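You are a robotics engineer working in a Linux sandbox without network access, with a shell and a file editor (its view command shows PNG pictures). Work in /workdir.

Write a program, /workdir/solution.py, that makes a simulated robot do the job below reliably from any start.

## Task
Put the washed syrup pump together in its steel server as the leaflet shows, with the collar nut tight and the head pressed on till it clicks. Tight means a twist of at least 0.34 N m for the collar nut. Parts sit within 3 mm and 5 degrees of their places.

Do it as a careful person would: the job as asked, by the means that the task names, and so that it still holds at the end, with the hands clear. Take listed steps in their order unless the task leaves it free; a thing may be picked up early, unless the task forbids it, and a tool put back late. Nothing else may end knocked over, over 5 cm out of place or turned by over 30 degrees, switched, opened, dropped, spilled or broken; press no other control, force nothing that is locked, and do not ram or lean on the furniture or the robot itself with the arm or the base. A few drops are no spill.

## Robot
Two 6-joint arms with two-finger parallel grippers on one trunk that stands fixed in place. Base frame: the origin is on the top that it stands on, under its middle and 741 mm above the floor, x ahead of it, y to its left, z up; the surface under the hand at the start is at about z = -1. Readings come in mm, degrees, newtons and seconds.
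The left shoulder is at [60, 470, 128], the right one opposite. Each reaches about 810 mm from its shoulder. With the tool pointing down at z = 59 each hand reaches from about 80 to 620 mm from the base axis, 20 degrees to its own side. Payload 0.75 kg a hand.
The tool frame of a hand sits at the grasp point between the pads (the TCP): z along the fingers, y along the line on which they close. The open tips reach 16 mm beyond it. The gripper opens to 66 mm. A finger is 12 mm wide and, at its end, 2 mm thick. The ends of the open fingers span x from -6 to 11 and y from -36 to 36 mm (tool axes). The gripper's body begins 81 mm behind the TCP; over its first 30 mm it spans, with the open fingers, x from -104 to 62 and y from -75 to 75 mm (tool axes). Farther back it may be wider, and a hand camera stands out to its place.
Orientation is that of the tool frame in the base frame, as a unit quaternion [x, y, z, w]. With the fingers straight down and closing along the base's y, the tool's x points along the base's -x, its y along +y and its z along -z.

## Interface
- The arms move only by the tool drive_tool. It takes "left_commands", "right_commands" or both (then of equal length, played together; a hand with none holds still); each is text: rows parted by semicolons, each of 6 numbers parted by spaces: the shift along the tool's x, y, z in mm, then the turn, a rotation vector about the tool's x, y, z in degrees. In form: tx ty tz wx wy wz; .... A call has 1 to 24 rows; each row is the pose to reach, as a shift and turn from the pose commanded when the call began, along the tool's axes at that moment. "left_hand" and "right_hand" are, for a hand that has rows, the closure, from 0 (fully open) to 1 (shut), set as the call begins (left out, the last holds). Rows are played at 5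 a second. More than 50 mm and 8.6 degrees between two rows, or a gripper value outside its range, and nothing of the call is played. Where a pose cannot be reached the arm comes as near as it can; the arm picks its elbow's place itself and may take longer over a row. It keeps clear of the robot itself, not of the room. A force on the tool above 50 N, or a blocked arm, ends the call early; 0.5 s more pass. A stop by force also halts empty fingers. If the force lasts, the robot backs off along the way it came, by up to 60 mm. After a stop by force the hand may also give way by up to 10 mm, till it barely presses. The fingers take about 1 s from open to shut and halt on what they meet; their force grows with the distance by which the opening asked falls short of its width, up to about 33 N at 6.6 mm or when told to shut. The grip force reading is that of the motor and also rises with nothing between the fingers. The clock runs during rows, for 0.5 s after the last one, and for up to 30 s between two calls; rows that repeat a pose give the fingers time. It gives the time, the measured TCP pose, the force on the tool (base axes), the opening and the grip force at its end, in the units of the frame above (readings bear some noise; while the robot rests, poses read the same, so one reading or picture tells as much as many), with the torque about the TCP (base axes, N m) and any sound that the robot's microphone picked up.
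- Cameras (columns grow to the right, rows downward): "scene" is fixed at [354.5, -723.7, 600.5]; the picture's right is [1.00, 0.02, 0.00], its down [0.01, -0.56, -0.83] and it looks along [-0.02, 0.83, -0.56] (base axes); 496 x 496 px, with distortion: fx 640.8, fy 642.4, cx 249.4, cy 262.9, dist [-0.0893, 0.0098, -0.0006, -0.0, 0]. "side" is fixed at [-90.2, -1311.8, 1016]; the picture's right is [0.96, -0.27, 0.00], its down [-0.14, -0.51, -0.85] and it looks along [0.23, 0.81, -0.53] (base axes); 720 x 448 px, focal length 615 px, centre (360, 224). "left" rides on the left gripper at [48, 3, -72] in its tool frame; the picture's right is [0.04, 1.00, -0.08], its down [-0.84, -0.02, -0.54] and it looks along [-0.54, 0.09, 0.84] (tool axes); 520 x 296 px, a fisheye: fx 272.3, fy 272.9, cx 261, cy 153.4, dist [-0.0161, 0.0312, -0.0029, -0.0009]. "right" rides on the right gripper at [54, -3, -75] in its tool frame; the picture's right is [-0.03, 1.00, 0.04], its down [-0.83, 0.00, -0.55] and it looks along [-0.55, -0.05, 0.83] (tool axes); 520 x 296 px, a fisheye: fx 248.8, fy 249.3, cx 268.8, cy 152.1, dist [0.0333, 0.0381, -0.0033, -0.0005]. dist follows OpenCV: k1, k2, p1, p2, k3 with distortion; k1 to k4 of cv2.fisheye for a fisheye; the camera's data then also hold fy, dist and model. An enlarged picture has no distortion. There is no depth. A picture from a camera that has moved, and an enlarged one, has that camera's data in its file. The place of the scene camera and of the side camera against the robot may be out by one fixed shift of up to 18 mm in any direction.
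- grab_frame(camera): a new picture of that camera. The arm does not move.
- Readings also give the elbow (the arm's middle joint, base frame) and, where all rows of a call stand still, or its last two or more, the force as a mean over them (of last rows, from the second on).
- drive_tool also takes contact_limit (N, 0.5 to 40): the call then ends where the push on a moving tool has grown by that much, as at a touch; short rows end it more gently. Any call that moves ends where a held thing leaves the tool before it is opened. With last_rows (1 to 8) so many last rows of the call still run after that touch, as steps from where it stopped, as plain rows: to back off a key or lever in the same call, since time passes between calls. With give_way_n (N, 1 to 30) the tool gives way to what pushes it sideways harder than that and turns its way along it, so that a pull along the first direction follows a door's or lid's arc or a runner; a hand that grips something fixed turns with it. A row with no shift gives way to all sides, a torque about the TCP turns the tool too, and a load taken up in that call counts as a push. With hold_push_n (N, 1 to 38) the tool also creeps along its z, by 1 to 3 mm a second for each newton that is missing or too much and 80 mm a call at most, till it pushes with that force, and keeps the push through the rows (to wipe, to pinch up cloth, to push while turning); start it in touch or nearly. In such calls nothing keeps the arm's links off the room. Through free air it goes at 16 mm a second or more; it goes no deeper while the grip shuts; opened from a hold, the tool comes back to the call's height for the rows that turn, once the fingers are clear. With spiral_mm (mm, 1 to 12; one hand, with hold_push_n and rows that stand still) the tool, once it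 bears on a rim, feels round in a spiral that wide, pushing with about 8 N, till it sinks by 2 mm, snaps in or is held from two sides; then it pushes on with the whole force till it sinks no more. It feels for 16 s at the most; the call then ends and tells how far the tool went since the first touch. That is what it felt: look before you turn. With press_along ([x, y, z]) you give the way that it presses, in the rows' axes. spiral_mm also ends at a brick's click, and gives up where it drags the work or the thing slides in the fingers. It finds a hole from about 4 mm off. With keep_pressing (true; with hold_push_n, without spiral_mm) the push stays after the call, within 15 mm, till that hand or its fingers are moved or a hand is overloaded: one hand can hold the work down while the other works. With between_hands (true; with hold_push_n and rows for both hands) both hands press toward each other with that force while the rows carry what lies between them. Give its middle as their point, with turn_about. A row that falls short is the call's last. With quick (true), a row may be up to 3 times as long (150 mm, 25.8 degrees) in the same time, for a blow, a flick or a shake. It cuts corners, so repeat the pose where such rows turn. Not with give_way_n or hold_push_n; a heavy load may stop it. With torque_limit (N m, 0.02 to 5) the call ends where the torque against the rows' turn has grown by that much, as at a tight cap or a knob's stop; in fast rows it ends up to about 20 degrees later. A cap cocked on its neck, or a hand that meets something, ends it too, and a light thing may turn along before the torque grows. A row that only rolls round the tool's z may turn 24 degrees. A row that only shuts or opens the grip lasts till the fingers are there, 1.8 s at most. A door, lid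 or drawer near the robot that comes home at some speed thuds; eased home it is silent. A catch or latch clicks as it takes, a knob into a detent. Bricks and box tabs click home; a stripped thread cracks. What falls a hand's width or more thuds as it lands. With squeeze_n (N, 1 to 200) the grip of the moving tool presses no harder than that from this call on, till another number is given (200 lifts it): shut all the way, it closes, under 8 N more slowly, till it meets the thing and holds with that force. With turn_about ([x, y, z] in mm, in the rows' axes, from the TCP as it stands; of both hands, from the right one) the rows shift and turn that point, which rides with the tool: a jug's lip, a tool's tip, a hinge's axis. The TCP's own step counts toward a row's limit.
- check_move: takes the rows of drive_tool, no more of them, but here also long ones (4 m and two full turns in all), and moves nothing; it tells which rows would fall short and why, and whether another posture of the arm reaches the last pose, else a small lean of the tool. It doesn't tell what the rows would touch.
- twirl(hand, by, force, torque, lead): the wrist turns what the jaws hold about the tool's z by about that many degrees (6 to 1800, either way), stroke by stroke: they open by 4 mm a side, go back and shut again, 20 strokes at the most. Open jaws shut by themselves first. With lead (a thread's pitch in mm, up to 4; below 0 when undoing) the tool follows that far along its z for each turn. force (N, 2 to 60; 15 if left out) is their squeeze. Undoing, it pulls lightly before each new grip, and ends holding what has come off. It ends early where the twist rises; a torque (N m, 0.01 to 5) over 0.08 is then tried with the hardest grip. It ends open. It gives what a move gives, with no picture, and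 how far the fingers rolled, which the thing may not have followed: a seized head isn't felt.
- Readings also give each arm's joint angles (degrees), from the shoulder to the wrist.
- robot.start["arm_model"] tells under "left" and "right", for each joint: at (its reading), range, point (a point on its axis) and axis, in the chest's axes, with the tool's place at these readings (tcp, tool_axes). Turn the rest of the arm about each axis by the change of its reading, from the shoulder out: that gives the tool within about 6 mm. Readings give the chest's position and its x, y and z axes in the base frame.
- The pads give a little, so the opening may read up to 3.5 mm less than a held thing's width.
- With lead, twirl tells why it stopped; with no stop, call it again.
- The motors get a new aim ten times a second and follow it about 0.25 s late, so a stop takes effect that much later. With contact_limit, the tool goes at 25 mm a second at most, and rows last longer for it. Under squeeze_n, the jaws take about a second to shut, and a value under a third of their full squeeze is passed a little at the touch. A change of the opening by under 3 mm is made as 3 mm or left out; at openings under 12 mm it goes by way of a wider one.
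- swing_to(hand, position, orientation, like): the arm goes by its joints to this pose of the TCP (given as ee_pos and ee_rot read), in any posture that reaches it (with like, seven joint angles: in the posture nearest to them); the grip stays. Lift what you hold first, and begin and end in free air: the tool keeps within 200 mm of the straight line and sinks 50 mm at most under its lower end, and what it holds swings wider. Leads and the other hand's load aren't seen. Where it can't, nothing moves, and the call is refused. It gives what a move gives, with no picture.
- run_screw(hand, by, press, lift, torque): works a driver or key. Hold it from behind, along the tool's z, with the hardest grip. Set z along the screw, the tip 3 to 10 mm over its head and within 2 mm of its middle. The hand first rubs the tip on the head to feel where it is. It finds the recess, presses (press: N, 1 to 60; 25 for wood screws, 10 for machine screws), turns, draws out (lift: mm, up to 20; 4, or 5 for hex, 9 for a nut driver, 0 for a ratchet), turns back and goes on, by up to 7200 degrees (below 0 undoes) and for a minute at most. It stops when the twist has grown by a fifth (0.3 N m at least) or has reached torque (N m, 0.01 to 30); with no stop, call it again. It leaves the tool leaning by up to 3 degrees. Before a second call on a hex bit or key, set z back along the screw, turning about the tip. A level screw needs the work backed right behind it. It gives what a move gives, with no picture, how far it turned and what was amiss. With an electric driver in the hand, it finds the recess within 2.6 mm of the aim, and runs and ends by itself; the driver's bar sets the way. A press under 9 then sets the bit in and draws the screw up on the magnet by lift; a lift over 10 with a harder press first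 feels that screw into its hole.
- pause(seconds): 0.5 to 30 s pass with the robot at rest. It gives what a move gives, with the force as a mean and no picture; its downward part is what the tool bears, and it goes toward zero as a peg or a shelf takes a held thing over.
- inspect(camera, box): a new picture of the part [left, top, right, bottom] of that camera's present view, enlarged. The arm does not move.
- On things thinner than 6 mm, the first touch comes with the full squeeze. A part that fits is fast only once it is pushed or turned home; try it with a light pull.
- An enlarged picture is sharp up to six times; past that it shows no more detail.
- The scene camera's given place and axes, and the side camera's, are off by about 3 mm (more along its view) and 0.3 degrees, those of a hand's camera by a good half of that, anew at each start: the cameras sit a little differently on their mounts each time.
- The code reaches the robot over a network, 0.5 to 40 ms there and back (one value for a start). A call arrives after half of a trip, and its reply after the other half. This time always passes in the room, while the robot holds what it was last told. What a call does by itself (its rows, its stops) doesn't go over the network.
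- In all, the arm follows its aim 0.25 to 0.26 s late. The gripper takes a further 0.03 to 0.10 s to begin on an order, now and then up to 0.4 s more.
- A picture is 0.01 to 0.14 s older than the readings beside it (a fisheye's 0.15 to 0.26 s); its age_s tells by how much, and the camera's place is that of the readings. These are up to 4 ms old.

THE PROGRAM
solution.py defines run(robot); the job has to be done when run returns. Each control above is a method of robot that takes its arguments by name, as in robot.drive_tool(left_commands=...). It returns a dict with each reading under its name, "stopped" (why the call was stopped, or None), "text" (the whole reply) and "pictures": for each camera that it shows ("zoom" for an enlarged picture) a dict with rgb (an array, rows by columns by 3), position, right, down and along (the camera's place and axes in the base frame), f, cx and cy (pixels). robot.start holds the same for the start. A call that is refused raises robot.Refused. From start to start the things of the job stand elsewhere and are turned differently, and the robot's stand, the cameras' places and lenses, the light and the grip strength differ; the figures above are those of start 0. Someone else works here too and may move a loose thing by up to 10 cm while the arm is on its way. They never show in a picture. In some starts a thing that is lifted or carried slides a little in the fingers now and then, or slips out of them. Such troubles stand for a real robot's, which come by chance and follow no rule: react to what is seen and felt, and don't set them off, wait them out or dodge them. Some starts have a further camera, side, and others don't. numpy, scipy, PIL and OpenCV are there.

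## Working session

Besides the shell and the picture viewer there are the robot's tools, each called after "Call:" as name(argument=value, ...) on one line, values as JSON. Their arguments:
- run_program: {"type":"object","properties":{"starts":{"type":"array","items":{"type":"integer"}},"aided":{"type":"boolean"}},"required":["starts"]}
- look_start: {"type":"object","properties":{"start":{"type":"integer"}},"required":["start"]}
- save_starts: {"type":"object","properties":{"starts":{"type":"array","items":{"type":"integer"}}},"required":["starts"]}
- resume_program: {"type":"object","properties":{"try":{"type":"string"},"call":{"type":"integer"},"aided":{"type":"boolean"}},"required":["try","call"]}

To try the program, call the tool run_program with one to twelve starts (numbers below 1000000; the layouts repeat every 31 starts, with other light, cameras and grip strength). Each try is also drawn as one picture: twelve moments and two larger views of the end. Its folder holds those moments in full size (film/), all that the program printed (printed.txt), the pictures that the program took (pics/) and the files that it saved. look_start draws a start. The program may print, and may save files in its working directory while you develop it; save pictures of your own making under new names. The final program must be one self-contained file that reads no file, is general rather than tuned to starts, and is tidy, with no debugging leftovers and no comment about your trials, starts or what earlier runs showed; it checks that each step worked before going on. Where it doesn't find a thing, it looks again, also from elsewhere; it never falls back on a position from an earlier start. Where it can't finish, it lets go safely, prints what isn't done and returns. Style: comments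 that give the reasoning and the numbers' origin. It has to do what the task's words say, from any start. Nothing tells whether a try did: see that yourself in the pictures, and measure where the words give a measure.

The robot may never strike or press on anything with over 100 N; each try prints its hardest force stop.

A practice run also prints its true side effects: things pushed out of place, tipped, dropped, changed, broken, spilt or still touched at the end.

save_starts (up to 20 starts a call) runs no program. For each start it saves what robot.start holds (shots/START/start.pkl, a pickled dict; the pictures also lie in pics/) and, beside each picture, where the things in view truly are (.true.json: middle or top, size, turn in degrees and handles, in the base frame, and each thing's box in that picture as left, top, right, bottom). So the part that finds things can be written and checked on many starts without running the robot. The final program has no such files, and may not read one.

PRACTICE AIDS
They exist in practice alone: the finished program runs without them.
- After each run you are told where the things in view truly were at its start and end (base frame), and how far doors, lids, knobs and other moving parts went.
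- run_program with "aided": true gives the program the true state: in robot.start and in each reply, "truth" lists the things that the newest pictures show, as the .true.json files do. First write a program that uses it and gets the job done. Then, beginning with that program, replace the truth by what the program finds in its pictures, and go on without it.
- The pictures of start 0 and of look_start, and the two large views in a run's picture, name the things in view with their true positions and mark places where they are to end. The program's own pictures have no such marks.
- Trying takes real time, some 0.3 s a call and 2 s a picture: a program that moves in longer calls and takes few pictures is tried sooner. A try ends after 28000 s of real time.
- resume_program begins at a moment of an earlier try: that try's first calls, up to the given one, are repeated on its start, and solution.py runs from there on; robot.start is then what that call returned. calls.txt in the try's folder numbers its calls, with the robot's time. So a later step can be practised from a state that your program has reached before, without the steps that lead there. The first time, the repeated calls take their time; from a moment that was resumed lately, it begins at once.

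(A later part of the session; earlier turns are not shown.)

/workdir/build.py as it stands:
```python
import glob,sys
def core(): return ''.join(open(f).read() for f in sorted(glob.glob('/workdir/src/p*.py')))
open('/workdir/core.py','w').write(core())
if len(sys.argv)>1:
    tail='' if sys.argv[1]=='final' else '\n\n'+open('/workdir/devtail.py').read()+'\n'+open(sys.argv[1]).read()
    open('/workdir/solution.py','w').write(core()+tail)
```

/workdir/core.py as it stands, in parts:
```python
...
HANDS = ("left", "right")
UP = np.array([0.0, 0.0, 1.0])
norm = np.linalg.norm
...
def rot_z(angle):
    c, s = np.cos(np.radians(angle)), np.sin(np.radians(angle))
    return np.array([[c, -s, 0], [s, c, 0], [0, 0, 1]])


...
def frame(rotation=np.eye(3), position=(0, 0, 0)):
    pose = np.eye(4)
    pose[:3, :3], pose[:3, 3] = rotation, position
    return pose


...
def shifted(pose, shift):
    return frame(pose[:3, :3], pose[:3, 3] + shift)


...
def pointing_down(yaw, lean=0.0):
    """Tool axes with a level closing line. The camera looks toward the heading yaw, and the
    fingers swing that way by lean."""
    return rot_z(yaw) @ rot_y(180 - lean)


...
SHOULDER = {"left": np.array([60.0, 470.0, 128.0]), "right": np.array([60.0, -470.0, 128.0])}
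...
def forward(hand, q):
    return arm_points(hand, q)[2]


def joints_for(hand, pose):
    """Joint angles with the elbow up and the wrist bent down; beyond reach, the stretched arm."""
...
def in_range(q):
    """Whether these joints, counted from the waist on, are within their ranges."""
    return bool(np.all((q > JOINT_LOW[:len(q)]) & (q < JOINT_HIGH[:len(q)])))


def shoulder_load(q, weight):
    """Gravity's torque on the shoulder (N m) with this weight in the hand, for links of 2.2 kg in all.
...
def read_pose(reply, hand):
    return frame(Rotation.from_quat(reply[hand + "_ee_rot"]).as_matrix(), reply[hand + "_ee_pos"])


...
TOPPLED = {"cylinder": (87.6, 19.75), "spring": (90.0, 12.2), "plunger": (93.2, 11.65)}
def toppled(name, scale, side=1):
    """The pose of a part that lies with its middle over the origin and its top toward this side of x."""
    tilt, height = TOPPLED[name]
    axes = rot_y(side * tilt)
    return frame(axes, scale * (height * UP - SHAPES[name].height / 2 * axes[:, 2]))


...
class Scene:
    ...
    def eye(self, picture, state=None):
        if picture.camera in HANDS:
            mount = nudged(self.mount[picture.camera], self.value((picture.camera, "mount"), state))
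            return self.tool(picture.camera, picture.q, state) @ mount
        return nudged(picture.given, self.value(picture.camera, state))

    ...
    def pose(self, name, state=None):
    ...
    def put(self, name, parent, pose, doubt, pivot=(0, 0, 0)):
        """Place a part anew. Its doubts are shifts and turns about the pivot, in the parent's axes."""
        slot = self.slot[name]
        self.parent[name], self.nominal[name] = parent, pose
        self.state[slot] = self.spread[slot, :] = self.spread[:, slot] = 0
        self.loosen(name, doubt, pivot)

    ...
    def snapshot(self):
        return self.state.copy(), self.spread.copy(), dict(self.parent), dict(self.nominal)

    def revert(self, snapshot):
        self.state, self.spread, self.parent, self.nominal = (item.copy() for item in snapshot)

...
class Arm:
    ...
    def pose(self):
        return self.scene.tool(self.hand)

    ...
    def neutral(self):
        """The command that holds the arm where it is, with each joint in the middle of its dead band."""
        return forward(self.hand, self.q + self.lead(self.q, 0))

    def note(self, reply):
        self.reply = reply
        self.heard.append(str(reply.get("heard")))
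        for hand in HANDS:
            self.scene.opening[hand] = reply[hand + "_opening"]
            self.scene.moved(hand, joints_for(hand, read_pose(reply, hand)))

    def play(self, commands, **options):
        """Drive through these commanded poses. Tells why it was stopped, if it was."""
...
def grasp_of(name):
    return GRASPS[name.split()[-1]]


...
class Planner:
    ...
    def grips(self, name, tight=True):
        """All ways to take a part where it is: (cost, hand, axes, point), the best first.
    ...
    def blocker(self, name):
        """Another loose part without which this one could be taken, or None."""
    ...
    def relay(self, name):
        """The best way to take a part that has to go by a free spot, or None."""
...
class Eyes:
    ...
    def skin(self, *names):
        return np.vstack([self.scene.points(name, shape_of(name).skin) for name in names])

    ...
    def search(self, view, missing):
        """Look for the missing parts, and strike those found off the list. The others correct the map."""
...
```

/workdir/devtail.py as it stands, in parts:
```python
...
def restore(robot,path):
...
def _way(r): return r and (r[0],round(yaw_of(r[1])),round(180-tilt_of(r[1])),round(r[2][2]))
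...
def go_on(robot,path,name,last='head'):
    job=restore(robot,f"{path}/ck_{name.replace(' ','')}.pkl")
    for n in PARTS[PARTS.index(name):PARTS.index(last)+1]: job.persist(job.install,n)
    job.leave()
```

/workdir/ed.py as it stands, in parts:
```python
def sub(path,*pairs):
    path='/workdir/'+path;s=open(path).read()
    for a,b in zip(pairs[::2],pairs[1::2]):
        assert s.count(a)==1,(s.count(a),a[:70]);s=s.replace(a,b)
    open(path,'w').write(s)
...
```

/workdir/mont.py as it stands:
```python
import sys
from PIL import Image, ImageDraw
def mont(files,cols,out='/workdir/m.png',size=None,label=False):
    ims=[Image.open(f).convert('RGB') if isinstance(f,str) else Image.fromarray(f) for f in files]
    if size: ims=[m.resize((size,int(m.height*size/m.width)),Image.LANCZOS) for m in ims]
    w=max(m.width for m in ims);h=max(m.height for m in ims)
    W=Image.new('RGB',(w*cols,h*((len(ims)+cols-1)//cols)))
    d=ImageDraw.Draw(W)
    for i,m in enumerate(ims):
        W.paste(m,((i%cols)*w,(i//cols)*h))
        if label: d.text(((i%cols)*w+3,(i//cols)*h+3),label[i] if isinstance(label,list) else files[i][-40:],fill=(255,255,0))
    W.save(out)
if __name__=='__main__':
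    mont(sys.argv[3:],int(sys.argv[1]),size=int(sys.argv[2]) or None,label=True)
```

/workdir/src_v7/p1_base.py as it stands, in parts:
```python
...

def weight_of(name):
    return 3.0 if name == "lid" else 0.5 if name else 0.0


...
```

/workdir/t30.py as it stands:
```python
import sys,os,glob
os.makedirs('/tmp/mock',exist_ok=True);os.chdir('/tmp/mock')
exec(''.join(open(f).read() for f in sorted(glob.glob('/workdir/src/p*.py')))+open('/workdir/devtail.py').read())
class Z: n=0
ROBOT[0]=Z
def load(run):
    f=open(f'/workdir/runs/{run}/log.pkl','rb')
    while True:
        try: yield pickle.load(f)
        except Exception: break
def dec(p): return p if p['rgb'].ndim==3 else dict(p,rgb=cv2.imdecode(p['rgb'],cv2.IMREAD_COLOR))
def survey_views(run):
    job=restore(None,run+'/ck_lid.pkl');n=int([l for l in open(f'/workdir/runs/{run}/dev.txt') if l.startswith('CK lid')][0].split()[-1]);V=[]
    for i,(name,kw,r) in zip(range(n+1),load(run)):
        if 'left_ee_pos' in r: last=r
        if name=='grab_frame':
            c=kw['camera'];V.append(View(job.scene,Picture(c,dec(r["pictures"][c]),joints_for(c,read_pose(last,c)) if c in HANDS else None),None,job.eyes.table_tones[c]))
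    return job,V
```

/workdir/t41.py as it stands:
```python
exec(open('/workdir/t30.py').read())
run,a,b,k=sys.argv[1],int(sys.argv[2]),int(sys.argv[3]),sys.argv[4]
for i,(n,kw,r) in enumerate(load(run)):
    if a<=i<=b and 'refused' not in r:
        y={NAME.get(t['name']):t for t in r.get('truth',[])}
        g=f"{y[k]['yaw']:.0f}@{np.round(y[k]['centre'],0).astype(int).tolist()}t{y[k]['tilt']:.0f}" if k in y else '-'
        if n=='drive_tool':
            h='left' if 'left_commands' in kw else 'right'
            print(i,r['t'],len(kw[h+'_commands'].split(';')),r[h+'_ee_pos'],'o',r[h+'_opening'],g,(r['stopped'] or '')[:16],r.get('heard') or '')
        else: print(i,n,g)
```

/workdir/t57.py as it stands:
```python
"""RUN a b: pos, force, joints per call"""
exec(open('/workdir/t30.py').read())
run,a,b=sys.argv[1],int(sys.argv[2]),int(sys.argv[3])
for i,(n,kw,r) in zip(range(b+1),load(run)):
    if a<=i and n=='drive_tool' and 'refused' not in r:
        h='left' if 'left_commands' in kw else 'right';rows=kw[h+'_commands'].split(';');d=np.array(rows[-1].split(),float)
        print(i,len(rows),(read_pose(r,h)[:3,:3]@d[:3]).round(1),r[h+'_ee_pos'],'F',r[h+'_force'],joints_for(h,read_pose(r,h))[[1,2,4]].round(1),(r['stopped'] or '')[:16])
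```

```bash
cd /workdir; awk '/CK lid/,0' runs/045_start189/dev.txt | grep -v confirm | cut -c1-140 | head -32; python3 t57.py 045_start189 84 104
```

```text
CK lid call 56
#56 server_shift None cpu12
#56 drag_server  cpu12
#56 direct lid ('left', -50, 26, 0) 
  #64 l lid:94/263/1.3 ser:96/46/1.1
  #66 l lid:95/254/0.8 ser:79/61/0.2
  #75 l lid:87/239/0.6
#75 take lid left open 44.0 lean/twist [26.1 63. ] mid [4.34 0.13 8.73] 
#75 fetch lid  cpu17
  #79 l lid:88/239/0.1
  #80 l lid:69/229/1.2 ser:82/119/1.0
  #81 l ser:96/123/2.7 lid:84/91/0.8
  #85 l lid:76/229/2.0
#85 check_mouth lid off [ 0.38 -0.51 -6.49] tilt 0.4 lean 25.8 mid [4.34 0.1  8.9 ] 
#91 enter raised Bump('the left hand met something')
#91 seat raised Bump('the left hand met something')
TROUBLE lid the left hand met something
#97 heard None stopped stopped in row 6 (left hand): the arm was blocked; the commanded pose is now the measured one
#97 find raised Bump('stopped in row 6 (left hand): the arm was blocked; the commanded pose is now the measured one')
TROUBLE lid stopped in row 6 (left hand): the arm was blocked; the commanded pose is now the measured one
#103 heard None stopped stopped in row 9 (left hand): the arm was blocked; the commanded pose is now the measured one
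#103 find raised Bump('stopped in row 9 (left hand): the arm was blocked; the commanded pose is now the measured one')
TROUBLE lid stopped in row 9 (left hand): the arm was blocked; the commanded pose is now the measured one
#114 find server True 
#114 fetch lid  
  #117 l lid:84/243/0.9
  #118 l lid:78/232/1.2 ser:89/119/1.0
  #119 l ser:98/126/1.3 lid:88/92/0.6
  #123 l lid:78/232/2.3
#123 check_mouth lid off [-0.14  0.55 -4.2 ] tilt 0.6 lean 24.1 mid [4.38 0.1  9.07] 
#130 enter raised Bump('the left hand met something')
#130 seat raised Bump('the left hand met something')
84 5 [-4.3 -1.5 -5.8] [409.9, -49.4, 115.5] F [8.5, -15.3, -5.2] [42.4 49.6 64.5] 
86 5 [-1.   1.6 -2.5] [409.5, -49.3, 115.0] F [9.7, -13.5, -7.0] [42.5 49.6 64.6] 
87 5 [0.5 0.2 0.1] [409.4, -49.2, 114.8] F [6.6, -7.7, -8.9] [42.4 49.7 64.5] 
88 5 [0.2 0.5 5.5] [409.3, -48.9, 113.9] F [11.1, -16.7, -7.8] [42.3 50.1 64.2] 
89 5 [0.  0.  0.4] [409.3, -49.0, 113.9] F [6.9, -11.6, -8.7] [42.4 50.  64.3] 
90 5 [-0.4  0.7 -0.8] [408.9, -49.0, 113.1] F [7.1, -10.2, -7.3] [42.3 50.3 64.1] 
91 5 [0.6 0.3 6.5] [408.8, -48.9, 113.3] F [11.4, -18.8, -7.2] [42.3 50.3 64.1] 
92 2 [  0.7  -2.2 -24.4] [409.4, -49.0, 113.6] F [-0.4, -0.3, -7.6] [42.3 50.3 64. ] 
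93 4 [0. 0. 0.] [409.3, -49.0, 113.6] F [0.3, 0.6, -7.9] [42.3 50.3 64. ] 
94 6 [ 1.3 -0.3 36.2] [409.7, -48.6, 164.3] F [-3.9, 5.8, -9.0] [42.6 40.  73.6] 
97 12 [-21.4  27.9 106.3] [402.2, -40.5, 172.8] F [0.4, -2.5, -1.5] [42.8 37.3 79.1] stopped in row 6
98 2 [0. 0. 0.] [402.2, -40.6, 172.4] F [1.5, -0.5, -2.3] [42.8 37.4 79. ] 
99 4 [0. 0. 0.] [402.2, -40.5, 172.4] F [0.4, -1.5, -2.8] [42.8 37.4 79. ] 
100 9 [-11.   13.6  68.2] [394.2, -27.1, 175.7] F [6.7, -10.3, -7.2] [42.9 35.7 84.9] 
103 16 [-20.7  31.5  65.4] [385.2, -15.1, 160.8] F [-0.8, 3.0, -5.2] [42.7 38.  87.6] stopped in row 9
104 2 [0. 0. 0.] [385.2, -15.1, 160.8] F [-1.9, 2.9, -5.0] [42.7 38.  87.6] 
```

View /workdir/runs/045_start189/film.png

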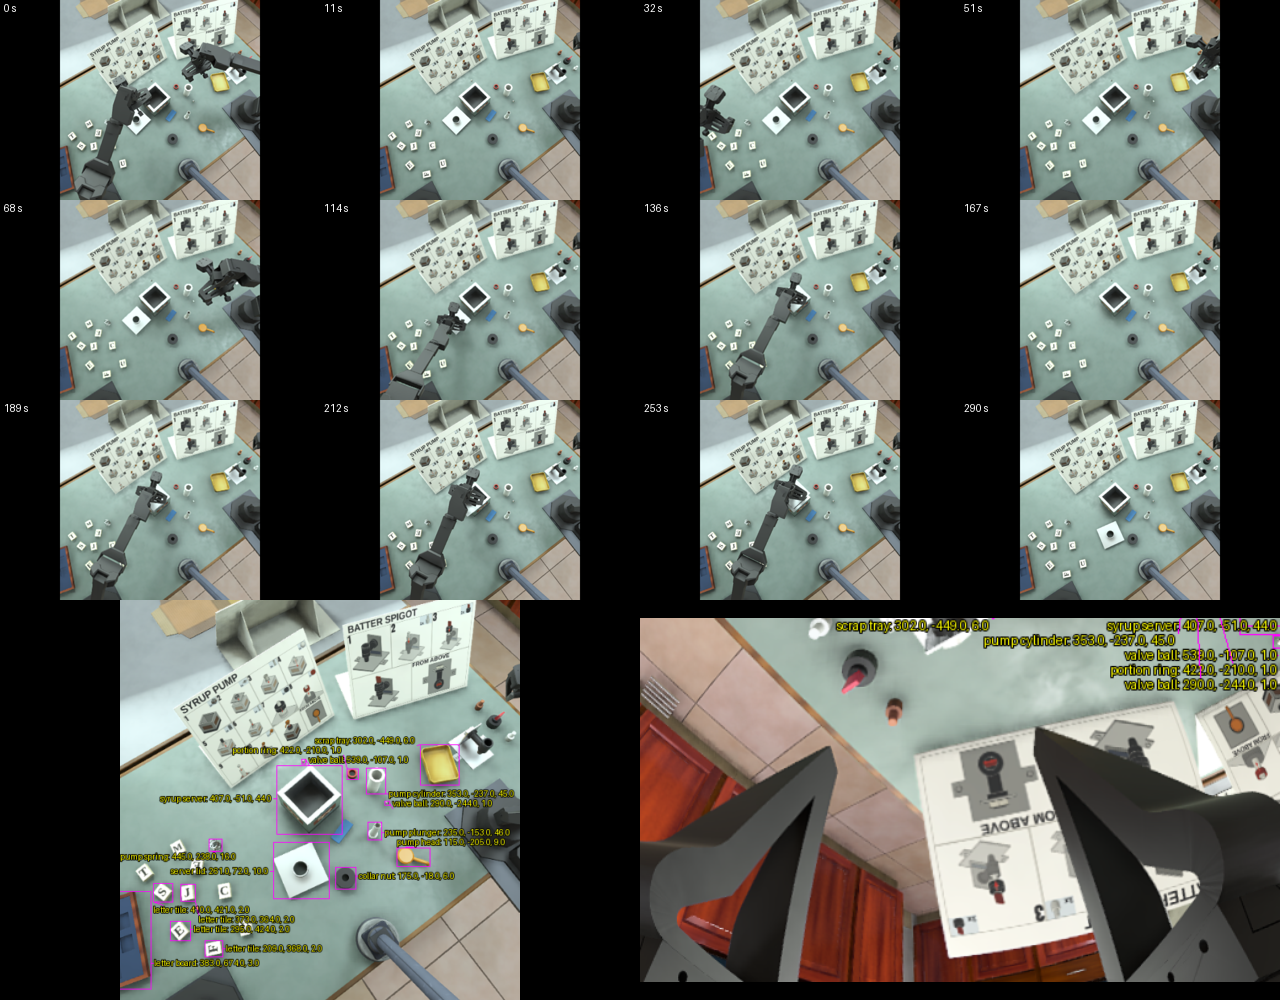

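```bash
cd /workdir && cat > t59.py <<'EOF'
"""lid weight and shoulder loads per run"""
exec(open('/workdir/t30.py').read())
import re
out=[]
for d in sorted(sum([glob.glob(f'/workdir/runs/{a}*/log.pkl') for a in sys.argv[1:]],[])):
    run=d.split('/')[-2];txt=open(f'/workdir/runs/{run}/dev.txt').read()
    m=re.findall(r'#(\d+) take lid (\w+)',txt);e=re.search(r'#(\d+) enter (lid|raised)',txt[txt.rfind('take lid'):])
    if not m or not e: continue
    a,h,b=int(m[-1][0]),m[-1][1],int(e[1]);E=[];H=[];L=[];last=None;mx=0
    for i,(n,kw,r) in zip(range(b-2),load(run)):
        if n=='drive_tool' and h+'_commands' in kw and 'refused' not in r:
            q=joints_for(h,read_pose(r,h))
            if i>=a-1: H.append(r[h+'_force'][2]);mx=max(mx,shoulder_load(q,3));rr=norm((read_pose(r,h)[:3,3]-SHOULDER[h])[:2])
            elif r[h+'_opening']>55: E.append(r[h+'_force'][2])
            if i>=a-1 and q[1]<last[1]-0.4: L.append(shoulder_load(last,3))
            last=q
    print(run,h[0],f'w {np.median(E)-np.percentile(H,35):.1f} F {np.percentile(H,35):.1f} max {mx:.2f} lifted at {max(L,default=0):.2f} r {rr:.0f}')
EOF
python3 t59.py 03 04
```

```text
034_start42 r w 2.4 F -1.8 max 9.05 lifted at 9.12 r 515
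037_start65 l w 4.6 F -3.7 max 10.47 lifted at 7.82 r 625
037_start66 l w 3.2 F -1.1 max 7.30 lifted at 7.30 r 435
037_start67 r w 2.1 F -1.8 max 6.01 lifted at 6.14 r 204
041_start101 r w 2.1 F -1.5 max 10.35 lifted at 10.43 r 460
041_start102 r w 3.5 F -3.0 max 10.26 lifted at 10.29 r 458
041_start104 r w 1.6 F -1.9 max 9.07 lifted at 9.14 r 516
041_start105 r w 1.5 F -1.2 max 10.36 lifted at 10.40 r 449
041_start65 l w 5.6 F -4.3 max 10.51 lifted at 7.83 r 626
041_start67 r w 3.9 F -2.5 max 7.16 lifted at 7.26 r 199
041_start94 l w 3.2 F -2.7 max 8.63 lifted at 8.63 r 499
041_start95 r w 4.7 F -2.9 max 7.41 lifted at 7.52 r 462
041_start99 r w 2.4 F -2.3 max 8.49 lifted at 8.56 r 447
042_start101 l w 2.0 F -2.4 max 9.36 lifted at 6.16 r 541
042_start105 r w 2.6 F -3.0 max 10.34 lifted at 10.39 r 446
042_start65 l w 6.1 F -4.9 max 10.48 lifted at 10.46 r 625
042_start72 r w 1.2 F -1.4 max 10.04 lifted at 10.10 r 479
042_start99 r w 5.9 F -4.2 max 7.55 lifted at 7.53 r 448
043_start124 r w 3.4 F -1.6 max 6.53 lifted at 6.65 r 288
043_start128 l w 3.8 F -2.4 max 7.33 lifted at 7.32 r 437
043_start131 l w 3.4 F -2.8 max 10.50 lifted at 9.20 r 633
043_start134 r w 2.8 F -2.7 max 10.02 lifted at 10.06 r 479
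043_start137 l w 3.8 F -2.7 max 9.79 lifted at 9.75 r 574
043_start138 l w 4.2 F -2.5 max 9.60 lifted at 9.59 r 539
043_start139 l w 4.2 F -2.9 max 6.46 lifted at 2.78 r 400
043_start141 l w 5.9 F -4.4 max 9.65 lifted at 9.65 r 548
043_start142 l w 3.2 F -3.6 max 7.22 lifted at 6.25 r 449
044_start156 l w 4.3 F -2.5 max 9.51 lifted at 5.15 r 551
044_start157 r w 4.8 F -3.4 max 7.83 lifted at 7.89 r 461
044_start158 l w 2.7 F -1.7 max 10.53 lifted at 7.83 r 628
044_start160 r w 5.1 F -3.7 max 7.50 lifted at 7.62 r 204
044_start161 r w 4.1 F -3.0 max 7.45 lifted at 7.54 r 449
044_start163 l w 4.8 F -3.7 max 9.42 lifted at 9.42 r 536
044_start164 r w 1.1 F -1.5 max 10.53 lifted at 10.56 r 463
044_start171 l w 3.2 F -2.2 max 9.87 lifted at 9.85 r 549
044_start174 r w 3.4 F -3.1 max 9.29 lifted at 9.29 r 532
045_start156 l w 3.4 F -2.1 max 8.92 lifted at 5.17 r 527
045_start157 r w 3.0 F -2.7 max 7.80 lifted at 7.89 r 460
045_start189 l w 8.7 F -8.0 max 10.56 lifted at 7.81 r 626
045_start190 l w 7.1 F -5.2 max 7.01 lifted at 4.50 r 432
045_start193 l w 5.8 F -4.8 max 10.40 lifted at 8.09 r 633
045_start195 r w 1.3 F -1.0 max 10.32 lifted at 10.37 r 459
045_start196 r w 3.9 F -3.9 max 10.02 lifted at 10.06 r 478
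045_start197 r w 3.4 F -3.2 max 9.52 lifted at 9.59 r 514
045_start198 r w 2.8 F -2.4 max 10.34 lifted at 10.39 r 448
```

```bash
cd /workdir && cat > t60.py <<'EOF'
exec(open('/workdir/t30.py').read())
for z in (25,130):
  for r in (440,480,520,560,600,640):
    s=''
    for lean in (0,15,26,38,45):
        q=joints_for('left',frame(pointing_down(0,lean),(60+r,470,z)))
        s+=f'  {lean}: {shoulder_load(q,3):5.2f}/{shoulder_load(q,5.5):5.2f}' if in_range(q) else f'  {lean}:   -  /  -  '
    print(z,r,s)
import json
for st in range(31,51):
    T={}
    for f in glob.glob(f'/workdir/shots/{st}/**/*.true.json',recursive=True):
        j=json.load(open(f))
        for t in (j if isinstance(j,list) else j.get('things',j.get('truth',[]))): T[t['name']]=t.get('centre',t.get('middle'))
    if 'syrup server' in T and 'server lid' in T:
        print(st-31,[[int(norm((np.array(T[n])-SHOULDER[h])[:2])) for h in HANDS] for n in ('syrup server','server lid')],end='; ')
# shoulder residual torque
print()
for run,a,b in (('045_start189',70,104),('042_start65',75,110)):
  o=[]
  for i,(n,kw,r) in zip(range(b),load(run)):
    if i>=a and n=='drive_tool' and 'left_commands' in kw:
        h='left';P=read_pose(r,h);q=joints_for(h,P);ax=rot_z(q[0])[:,1]
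        t=ax@(np.cross((P[:3,3]-SHOULDER[h])/1000,r[h+'_force'])+r[h+'_moment']);o.append(f'{i}:{q[1]:.1f}/{t:.1f}/{t+shoulder_load(q,0):.1f}')
  print(*o)
EOF
python3 t60.py
```

```text
25 440   0:  7.89/ 8.99  15:  7.22/ 8.32  26:  6.79/ 7.89  38:   -  /  -    45:   -  /  -  
25 480   0:  8.71/ 9.91  15:  8.03/ 9.23  26:  7.61/ 8.81  38:   -  /  -    45:   -  /  -  
25 520   0:  9.52/10.82  15:  8.85/10.15  26:  8.41/ 9.71  38:   -  /  -    45:   -  /  -  
25 560   0: 10.35/11.75  15:  9.66/11.06  26:  9.22/10.62  38:  8.83/10.23  45:   -  /  -  
25 600   0:   -  /  -    15: 10.47/11.97  26: 10.02/11.52  38:  9.62/11.12  45:   -  /  -  
25 640   0:   -  /  -    15: 11.31/12.91  26: 10.82/12.42  38: 10.40/12.00  45:   -  /  -  
130 440   0:  7.61/ 8.71  15:  6.84/ 7.94  26:  6.34/ 7.44  38:  5.88/ 6.98  45:   -  /  -  
130 480   0:  8.50/ 9.70  15:  7.72/ 8.92  26:  7.22/ 8.42  38:  6.76/ 7.96  45:   -  /  -  
130 520   0:  9.39/10.69  15:  8.60/ 9.90  26:  8.09/ 9.39  38:  7.62/ 8.92  45:  7.41/ 8.71
130 560   0: 10.33/11.73  15:  9.48/10.88  26:  8.96/10.36  38:  8.48/ 9.88  45:  8.26/ 9.66
130 600   0:   -  /  -    15: 10.39/11.89  26:  9.83/11.33  38:  9.34/10.84  45:  9.11/10.61
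130 640   0:   -  /  -    15:   -  /  -    26: 10.73/12.33  38: 10.20/11.80  45:  9.96/11.56
0 [[706, 291], [407, 752]]; 1 [[545, 591], [327, 711]]; 2 [[814, 460], [652, 453]]; 3 [[625, 544], [487, 646]]; 4 [[432, 892], [297, 818]]; 5 [[881, 198], [525, 428]]; 6 [[762, 444], [351, 706]]; 7 [[634, 593], [512, 825]]; 8 [[609, 526], [376, 633]]; 9 [[723, 459], [491, 613]]; 10 [[677, 478], [461, 595]]; 11 [[666, 513], [456, 798]]; 12 [[710, 451], [555, 631]]; 13 [[614, 595], [387, 798]]; 15 [[401, 734], [214, 933]]; 16 [[547, 605], [287, 858]]; 17 [[545, 662], [238, 764]]; 18 [[486, 656], [379, 579]]; 19 [[627, 555], [467, 498]]; 
70:21.5/-0.2/6.2 71:21.5/0.3/6.7 72:21.5/0.7/7.0 73:21.4/-0.7/5.7 74:19.3/3.9/10.2 76:10.2/3.7/9.6 77:31.1/4.0/11.9 78:31.4/2.6/10.5 82:42.7/4.9/13.6 83:42.5/2.6/11.3 84:42.4/3.2/11.9 86:42.5/4.1/12.7 87:42.4/5.3/14.0 88:42.3/4.5/13.2 89:42.4/5.0/13.7 90:42.3/4.2/12.8 91:42.3/4.0/12.7 92:42.3/4.6/13.2 93:42.3/4.9/13.5 94:42.6/5.2/13.9 97:42.8/1.1/9.7 98:42.8/1.6/10.2 99:42.8/1.9/10.5 100:42.9/4.8/13.3 103:42.7/2.9/11.4
75:10.4/2.5/8.4 76:34.1/2.6/10.7 77:34.1/0.2/8.2 81:40.3/2.6/11.2 82:41.2/0.5/9.1 83:41.0/1.1/9.7 85:41.2/3.0/11.6 86:40.7/1.1/9.7 88:40.7/0.9/9.5 89:40.7/0.6/9.2 90:40.8/1.0/9.5 92:40.8/-3.2/5.4 93:40.7/-3.4/5.1 94:40.7/-4.7/3.9 95:40.7/-6.4/2.2 96:40.6/-2.6/5.9 97:40.6/-4.5/4.1 98:40.6/-1.8/6.8 99:40.6/-7.6/0.9 100:40.6/-6.7/1.9 101:40.8/2.7/11.3 102:40.8/-1.0/7.6 103:40.3/1.8/10.3 104:40.4/1.4/9.9 107:-21.7/0.0/2.4 108:-27.1/-0.1/1.7 109:-26.1/-0.1/1.8
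```

```bash
cd /workdir && cat > e16.py <<'EOF'
def run(robot):
    job=restore(robot,'045_start189/ck_lid.pkl');arm=job.arms['left'];arm.note(robot.start);arm.command=arm.neutral();h='left'
    def show(tag):
        r=arm.reply;P=read_pose(r,h);q=arm.q;ax=rot_z(q[0])[:,1]
        t=ax@(np.cross((P[:3,3]-SHOULDER[h])/1000,r[h+'_force'])+r[h+'_moment'])
        print(tag,q[[1,2,4]].round(1),f'L3 {shoulder_load(q,3):.2f} res {t:.1f} tot {t+shoulder_load(q,0):.1f} z {P[2,3]:.0f}',(r['stopped'] or '')[:60])
    def go(d,n=5):
        c=joints_for(h,arm.command)+d;return arm.play([forward(h,c)]*n)
    for k in range(14):
        s=go(np.array([0,-.7,0,0,0,0]));show(k)
        if s: break
    for k in range(6):
        s=go(np.array([0,-2,2,0,0,0]),3);show('f')
    for k in range(4):
        s=go(np.array([0,2,-2,0,0,0]),4);show('down')
EOF
python3 build.py e16.py; python3 t57.py 045_start189 104 113
```

```text
104 2 [0. 0. 0.] [385.2, -15.1, 160.8] F [-1.9, 2.9, -5.0] [42.7 38.  87.6] 
105 4 [0. 0. 0.] [385.2, -15.1, 160.8] F [-1.6, 3.1, -4.2] [42.7 38.  87.6] 
106 6 [-5.9  5.2 37.2] [379.3, -8.2, 197.0] F [-5.2, 8.4, -8.7] [44.5 27.5 97.4] 
109 15 [-30.7  46.1  87.8] [352.1, 33.1, 263.9] F [4.5, -8.5, -1.5] [ 33.3  34.2 102.9] 
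111 24 [-533.8   29.2   40.2] [271.5, 570.7, 299.2] F [2.9, 0.3, -1.4] [-27.3 102.9  96.4] 
112 4 [  8.1   1.6 -11. ] [275.9, 571.7, 293.8] F [-0.1, -0.1, -2.7] [-26.3 103.1  95.8] 
```

Call:
resume_program(try="045_start189", call=99, aided=true)

```text
start 189: the program ran to its end; ended at 173 s after 19 calls; force stops 0; side effects: pump lid is still touched; picture: runs/046_start189/film.png
truly, at the start (base frame, mm): syrup server middle [407.0, -51.0, 44.0], turned -80.0 degrees; server lid middle [373.0, 96.0, 10.0], turned -76.0 degrees; pump cylinder middle [353.0, -237.0, 45.0], turned -154.0 degrees; valve ball middle [539.0, -107.0, 1.0], turned 84.0 degrees; pump spring middle [445.0, 238.0, 16.0], turned 17.0 degrees; pump plunger middle [235.0, -153.0, 46.0], turned 123.0 degrees; portion ring middle [422.0, -210.0, 1.0], turned -88.0 degrees; valve ball middle [290.0, -244.0, 1.0], turned 97.0 degrees; collar nut middle [175.0, -18.0, 6.0], turned 17.0 degrees; pump head middle [115.0, -205.0, 9.0], turned -51.0 degrees; ball rest middle [290.0, -85.0, -2.0], turned 110.0 degrees; scrap tray middle [302.0, -449.0, 6.0], turned -112.0 degrees; letter tile middle [322.0, 276.0, 2.0], turned -111.0 degrees; letter tile middle [210.0, 273.0, 2.0], turned -109.0 degrees; letter tile middle [424.0, 310.0, 2.0], turned 53.0 degrees; letter tile middle [373.0, 364.0, 2.0], turned -109.0 degrees
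truly, at the end (base frame, mm): syrup server middle [407.0, -51.0, 44.0], turned -80.0 degrees; server lid middle [392.0, -31.0, 109.0], turned -81.0 degrees; pump cylinder middle [353.0, -237.0, 45.0], turned -154.0 degrees; valve ball middle [539.0, -107.0, 1.0], turned 84.0 degrees; pump spring middle [445.0, 238.0, 16.0], turned 17.0 degrees; pump plunger middle [235.0, -153.0, 46.0], turned 123.0 degrees; portion ring middle [422.0, -210.0, 1.0], turned -88.0 degrees; valve ball middle [290.0, -244.0, 1.0], turned 97.0 degrees; collar nut middle [175.0, -18.0, 6.0], turned 17.0 degrees; pump head middle [115.0, -205.0, 9.0], turned -51.0 degrees; ball rest middle [290.0, -85.0, -2.0], turned 110.0 degrees; leaflet middle [694.0, -69.0, 122.0], turned -84.0 degrees; scrap tray middle [302.0, -449.0, 6.0], turned -112.0 degrees; letter tile middle [322.0, 276.0, 2.0], turned -111.0 degrees; letter tile middle [424.0, 310.0, 2.0], turned 53.0 degrees; letter tile middle [210.0, 273.0, 2.0], turned -109.0 degrees
0 [42.8 38.2 78.4] L3 10.45 res 2.8 tot 11.4 z 168 
1 [42.7 38.5 78.3] L3 10.45 res 4.9 tot 13.5 z 168 
2 [42.8 38.3 78.4] L3 10.45 res 2.6 tot 11.3 z 168 
3 [42.7 39.  77.9] L3 10.45 res 4.0 tot 12.6 z 165 
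4 [42.7 38.8 78.2] L3 10.44 res 3.7 tot 12.3 z 165 
5 [42.6 39.  78. ] L3 10.44 res 2.6 tot 11.2 z 165 
6 [42.6 39.  78. ] L3 10.44 res 5.1 tot 13.7 z 165 
7 [42.6 39.4 77.5] L3 10.45 res 2.4 tot 11.0 z 164 
8 [42.6 38.8 78.3] L3 10.44 res 1.9 tot 10.5 z 166 stopped in row 5 (left hand): the arm was blocked; the comma
f [42.4 41.2 78.2] L3 10.40 res 2.2 tot 10.8 z 153 
f [42.3 43.1 78.2] L3 10.36 res 2.2 tot 10.7 z 143 
f [42.3 45.5 78. ] L3 10.32 res 2.5 tot 11.1 z 128 
f [41.9 46.9 78. ] L3 10.27 res 4.0 tot 12.5 z 123 stopped in row 3 (left hand): the arm was blocked; the comma
f [41.8 47.1 78.1] L3 10.26 res -1.9 tot 6.6 z 123 
f [40.2 50.1 78. ] L3 10.11 res 0.4 tot 8.7 z 122 
down [40.3 49.  78.1] L3 10.14 res 4.7 tot 13.1 z 128 
down [42.  46.8 78.3] L3 10.28 res 3.5 tot 12.0 z 123 
down [43.3 44.7 78.3] L3 10.38 res 0.3 tot 8.9 z 122 
down [44.4 42.9 78.2] L3 10.48 res -2.7 tot 6.0 z 122
```

```bash
cd /workdir && cat > /tmp/p.py <<'EOF'
import sys; sys.path.insert(0,'/workdir')
from ed import *
sub('src/p1_base.py','''def weight_of(name):
    return 3.0 if name == "lid"''','''def weight_of(name):
    """The steel lid weighs from 2 to 5 N; the other parts are light."""
    return 4.5 if name == "lid"''')
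EOF
python3 /tmp/p.py; awk '/CK plunger/,0' runs/045_start196/dev.txt | cut -c1-140 | head -40; python3 t41.py 045_start196 338 347 plunger; ls runs/045_start196/*.jpg | tail -3
```

```text
CK plunger call 321
#321 direct plunger ('right', 58, 15, 0) 
  #326 r plu:64/208/3.8
  #328 r plu:92/208/2.2
  #330 r plu:97/208/1.0
  #342 r plu:92/193/0.7
#342 take plunger right open 16.5 lean/twist [ 17.  -58.2] mid [ 3.15 -0.05  6.49] 
#342 fetch plunger  
#344 heard thud stopped stopped in row 5 (right hand): the held thing left the tool; the commanded pose is now the measured one
#344 enter raised Bump('stopped in row 5 (right hand): the held thing left the tool; the commanded pose is now the measured one')
#344 seat raised Bump('stopped in row 5 (right hand): the held thing left the tool; the commanded pose is now the measured one')
TROUBLE plunger stopped in row 5 (right hand): the held thing left the tool; the commanded pose is now the measured one
  #350 confirm right server 1  score 0.69 err 619 share 0.26 n 151 sur 2.3 False
  #351 confirm right server 1  score 0.68 err 498 share 0.13 n 153 sur 2.2 False
  #352 confirm right server 1  score 0.59 err 165 share 0.21 n 163 sur 2.8 False
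  #353 confirm right server 1  score 0.57 err 496 share 0.12 n 154 sur 1.0 False
  #355 confirm scene server 1  score 0.71 err 8 share 0.86 n 154 sur 0.8 True
#355 find server True 
  #357 confirm right plunger 1  score 0.58 err 324 share 0.32 n 216 sur 0.6 False
  #358 confirm right plunger 1  score 0.57 err 394 share 0.22 n 212 sur 1.6 False
  #359 confirm right plunger 1  score 0.56 err 309 share 0.34 n 216 sur 1.2 False
  #360 confirm right plunger 1 lying score 0.63 err 308 share 0.37 n 188 sur 3.0 False
  #361 confirm right plunger 1 lying score 0.62 err 695 share 0.41 n 159 sur 3.9 False
  #362 confirm right plunger 1 lying score 0.62 err 729 share 0.42 n 213 sur 3.2 False
  #363 confirm right plunger 1 lying score 0.61 err 448 share 0.28 n 216 sur 1.9 False
  #365 confirm scene plunger 1  score 0.60 err 84 share 0.18 n 215 sur 0.3 False
  #366 confirm scene plunger 1  score 0.60 err 84 share 0.24 n 216 sur 1.4 False
  #367 confirm scene plunger 1  score 0.58 err 108 share 0.16 n 214 sur 0.4 False
  #368 confirm scene plunger 1  score 0.57 err 376 share 0.15 n 218 sur 2.3 False
  #369 confirm scene plunger 1 lying score 0.66 err 143 share 0.38 n 215 sur 1.7 False
  #370 confirm scene plunger 1 lying score 0.64 err 540 share 0.34 n 168 sur 3.3 False
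  #371 confirm scene plunger 1 lying score 0.62 err 359 share 0.35 n 176 sur 3.3 False
  #372 confirm scene plunger 1 lying score 0.61 err 359 share 0.32 n 193 sur 0.4 False
  #376 confirm right plunger 1  score 0.60 err 322 share 0.32 n 216 sur 2.1 False
  #377 confirm right plunger 1  score 0.59 err 399 share 0.20 n 215 sur 2.4 False
  #378 confirm right plunger 1 lying score 0.64 err 454 share 0.22 n 161 sur 2.2 False
  #379 confirm right plunger 1 lying score 0.63 err 448 share 0.26 n 216 sur 2.2 False
  #380 confirm right plunger 1 lying score 0.62 err 294 share 0.40 n 178 sur 2.8 False
  #381 confirm right plunger 1 lying score 0.62 err 296 share 0.41 n 186 sur 2.3 False
  #385 confirm scene plunger 1  score 0.60 err 376 share 0.17 n 217 sur 3.3 False
338 467.8 4 [230.8, -179.2, 99.5] o 35.7 107@[235, -181, 50]t0  
339 469.2 4 [231.7, -179.6, 100.6] o 35.7 107@[235, -181, 50]t0  
340 471.1 5 [232.2, -180.0, 100.6] o 16.5 107@[235, -182, 50]t0  
341 472.9 6 [232.1, -179.9, 135.1] o 16.5 107@[236, -182, 85]t1  
342 inspect 107@[236, -182, 85]t1
343 474.7 3 [232.2, -179.6, 189.5] o 16.5 107@[238, -182, 139]t1  
344 476.6 6 [321.1, -113.2, 240.4] o 0.0 -132@[295, -79, 11]t93 stopped in row 5 thud
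345 477.6 2 [321.1, -113.2, 240.4] o 0.0 -132@[295, -79, 11]t93  
346 478.9 4 [321.1, -113.2, 240.4] o 0.0 -132@[295, -79, 11]t93  
347 480.5 5 [321.1, -113.2, 240.4] o 0.0 -132@[295, -79, 11]t93  
runs/045_start196/v0342.jpg
runs/045_start196/v0355.jpg
runs/045_start196/v0426.jpg
```

```bash
cd /workdir && ls runs/045_start196/film | tail -3; python3 mont.py 3 520 $(ls runs/045_start196/v*.jpg | tail -1) runs/045_start196/relief.png $(ls runs/045_start196/pics/*scene.png | tail -1)
```

```text
09_413s.png
10_538s.png
11_576s.png
```

View /workdir/m.png

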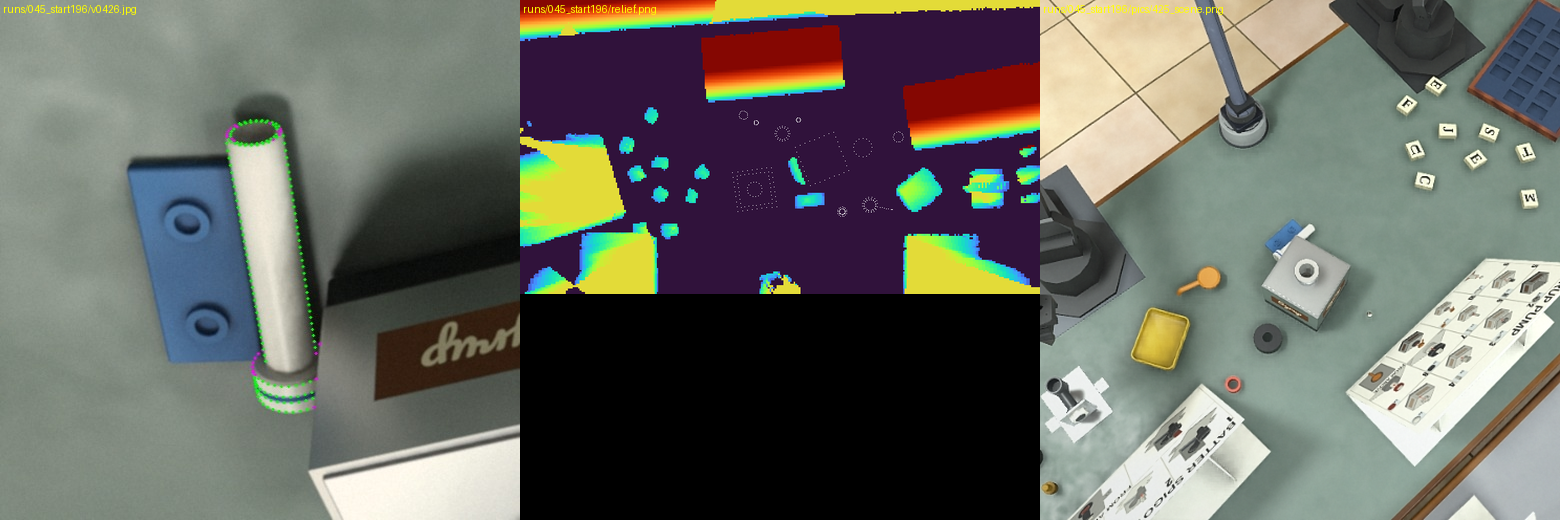

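```bash
cd /workdir && cat > t61.py <<'EOF'
exec(open('/workdir/t30.py').read())
job=restore(None,'045_start196/ck_plunger.pkl');sc,plan=job.scene,job.plan
print(sc.pose('server')[:3,3],sc.table)
for yaw in (95,100,105):
    sc.put('plunger','table',shifted(frame(rot_z(yaw))@toppled('plunger',sc.scale),(295,-79,0)+(sc.pose('server')[:3,3]-(389,-122,0))*(1,1,0)),[0]*6)
    g=plan.grips('plunger');print(yaw,len(g))
    c=plan.clutter
    class No:
        distance=staticmethod(lambda p:c.distance(p+25*UP))
    plan.clutter=No;g=plan.grips('plunger');print(' lower',len(g),[(round(a[0],1),_way(a[1:])) for a in g[:3]],_way(plan.relay('plunger')));plan.clutter=c
i,j=int(268/5),int((760-87)/5);print(c.heights[i-6:i+8,j-9:j+10].astype(int))
EOF
python3 t61.py; cat e15.py; ls runs/04[0-5]*/ck_plunger.pkl | wc -l
```

```text
[ 393.19 -125.14   -3.61] -3.605499037648002
95 2
 lower 69 [(np.float64(1.7), ('left', -85, 31, 0)), (np.float64(1.7), ('left', -85, 30, 0)), (np.float64(1.7), ('left', -85, 31, 0))] ('left', -85, 31, 0)
100 0
 lower 72 [(np.float64(1.7), ('left', -80, 31, 0)), (np.float64(1.8), ('left', -80, 31, 0)), (np.float64(1.8), ('left', -80, 30, 0))] ('left', -80, 31, 0)
105 0
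 lower 68 [(np.float64(1.8), ('left', -75, 31, 0)), (np.float64(1.9), ('left', -75, 30, 0)), (np.float64(1.9), ('left', -76, 32, 0))] ('left', -75, 31, 0)
[[ 0  0  0  0  0  0  0  0  0  0  0  0  0  0  0  0  0  0  0]
 [ 0  0  0  0  0  0  0  0  0  0  0  0  0  0  0  0  0  0  0]
 [ 0  0  0  0  0  0  0  0  0  0  0  0  0  0  0  0  0  0  0]
 [ 0  0  0  0  0  0  0  0  0  0  0  0  0  5 10 10 10  5  0]
 [ 0  0  0  0  0 10 10 15 15 15 20 15 15 20 20 20 15 10  0]
 [ 0 10 10 15 20 20 20 25 25 30 30 30 35 35 25 20 15 10  0]
 [ 0 10 15 20 20 25 30 35 35 40 40 40 40 35 25 20 15 10  0]
 [ 0 10 15 20 25 25 30 35 35 40 45 45 40 30 30 25 20 10  0]
 [ 0 10 15 20 20 25 30 35 35 40 45 45 40 35 30 25 20 10  0]
 [ 0 10 15 20 20 25 30 35 35 35 35 35 30 30 25 25 20 10  0]
 [ 0  5 15 20 20 25 30 30 25 25 20 20 15 15 15 15 10  0  0]
 [ 0  5 10 15 20 20 15 15 10 10  5  0  0  0  0  0  0  0  0]
 [ 0  0  0  0  0  0  0  0  0  0  0  0  0  0  0  0  0  0  0]
 [ 0  0  0  0  0  0  0  0  0  0  0  0  0  0  0  0  0  0  0]]
# forced drops, except where the run has a real one
_init=Job.survey
DROP=[]
def survey(self):
    _init(self)
    if norm(self.scene.pose('cylinder')[:2,3]-(439,-37))>20: DROP.extend(['cylinder','plunger'])
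Job.survey=survey
_fetch=Job.bring
def bring(self,name,arm):
    if name in DROP:
        DROP.remove(name)
        self.rise(arm,0,70)
        o=min(66,arm.opening+8)
        arm.play([shifted(arm.command,np.array([6,5,0])*k) for k in (1,2,3,3,3,3)],**{arm.hand+'_hand':1-o/66})
        arm.grip(0)
        raise Bump('dropped')
    return _fetch(self,name,arm)
Job.bring=bring
_run=run
def run(robot): _run(Logged(robot))
38
```

```bash
cd /workdir && cat > t62.py <<'EOF'
"""MC: can a dropped part be taken?"""
exec(open('/workdir/t30.py').read())
rng=np.random.default_rng(int(sys.argv[1]));name=sys.argv[2]
runs={int(p.split('/')[-2].split('start')[1])%31:p.split('/')[-2] for p in sorted(glob.glob('/workdir/runs/04[0-5]*/ck_plunger.pkl'))}
res=[]
for lay,run in sorted(runs.items()):
    job=restore(None,run+f"/ck_{name.replace(' ','')}.pkl");sc,plan=job.scene,job.plan;a,b=sc.pose(name)[:3,3],sc.pose('server')[:3,3];c=plan.clutter
    for k in range(4):
        rest=toppled(name,sc.scale) if name in TOPPLED else np.eye(4)
        def put(p,yaw):
            sc.put(name,'table',shifted(frame(rot_z(yaw))@rest,p*(1,1,0)),[0]*6)
            return plan.distance(job.eyes.skin(name)+2*UP,(name,)).min()
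        while True:
            p=a+(b-a)*rng.random()+rng.normal(0,45,3);yaw=rng.uniform(0,360)
            if put(p,yaw)>0: break
        for _ in range(int(rng.exponential(15))):
            n=p+rot_z(yaw)[:,1]*3
            if put(n,yaw)<0: break
            p=n
        put(p,yaw);t=time.time()
        if plan.grips(name): r='ok'
        else:
            class Low:
                distance=staticmethod(lambda p:c.distance(p+30*UP))
            plan.clutter=Low;r='low' if plan.grips(name) else ''
            if not r:
                plan.opening_for=lambda n:grasp_of(n).width+9;r='narrow' if plan.grips(name) else '';del plan.opening_for
            plan.clutter=c
            if not r: r='blocker' if plan.blocker(name) else ''
            if not r:
                s=sc.snapshot();sc.nominal['server']=shifted(sc.nominal['server'],1000*UP);r='server' if plan.grips(name) else 'none';sc.revert(s)
            print(lay,r,p[:2].round(),round(yaw),'server',b[:2].round(),flush=True)
        res.append(r)
import collections;print(name,collections.Counter(res))
EOF
(timeout 560 python3 t62.py 0 plunger > /tmp/a.txt 2>&1 &  timeout 560 python3 t62.py 1 cylinder > /tmp/b.txt 2>&1; wait); cat /tmp/a.txt /tmp/b.txt
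```

```text
11 low [536. -60.] 272 server [414. -97.]
11 server [520. -75.] 167 server [414. -97.]
17 low [389. 152.] 220 server [437.  71.]
19 server [ 430. -137.] 12 server [404. -64.]
plunger Counter({'ok': 76, 'low': 2, 'server': 2})
4 low [540. 229.] 282 server [463. 315.]
9 server [405. -78.] 199 server [ 402. -167.]
10 server [ 314. -173.] 298 server [ 392. -126.]
12 server [ 473. -177.] 82 server [ 390. -160.]
cylinder Counter({'ok': 76, 'server': 3, 'low': 1})
```

```bash
cd /workdir && (timeout 560 python3 t62.py 2 spring > /tmp/a.txt 2>&1 &  timeout 560 python3 t62.py 3 "outlet ball" > /tmp/b.txt 2>&1; wait); tail -qn1 /tmp/a.txt /tmp/b.txt; (timeout 280 python3 t62.py 2 nut > /tmp/a.txt 2>&1 &  timeout 280 python3 t62.py 3 head > /tmp/b.txt 2>&1; wait); tail -qn1 /tmp/a.txt /tmp/b.txt; grep -h "left the tool" runs/0[34]*/printed.txt | cut -c1-50
```

```text
spring Counter({'ok': 65, 'server': 6, 'low': 4, 'narrow': 3, 'none': 1, 'blocker': 1})
IndexError: list index out of range
IndexError: list index out of range
IndexError: list index out of range
#143 cylinder TROUBLE stopped in row 6 (right hand
#170 cylinder TROUBLE stopped in row 5 (right hand
#70 lid TROUBLE stopped in row 3 (left hand): the 
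#989 head TROUBLE stopped in row 6 (left hand): th
#69 lid TROUBLE stopped in row 6 (right hand): the
#220 cylinder TROUBLE stopped in row 2 (right hand
#344 plunger TROUBLE stopped in row 5 (right hand)
```

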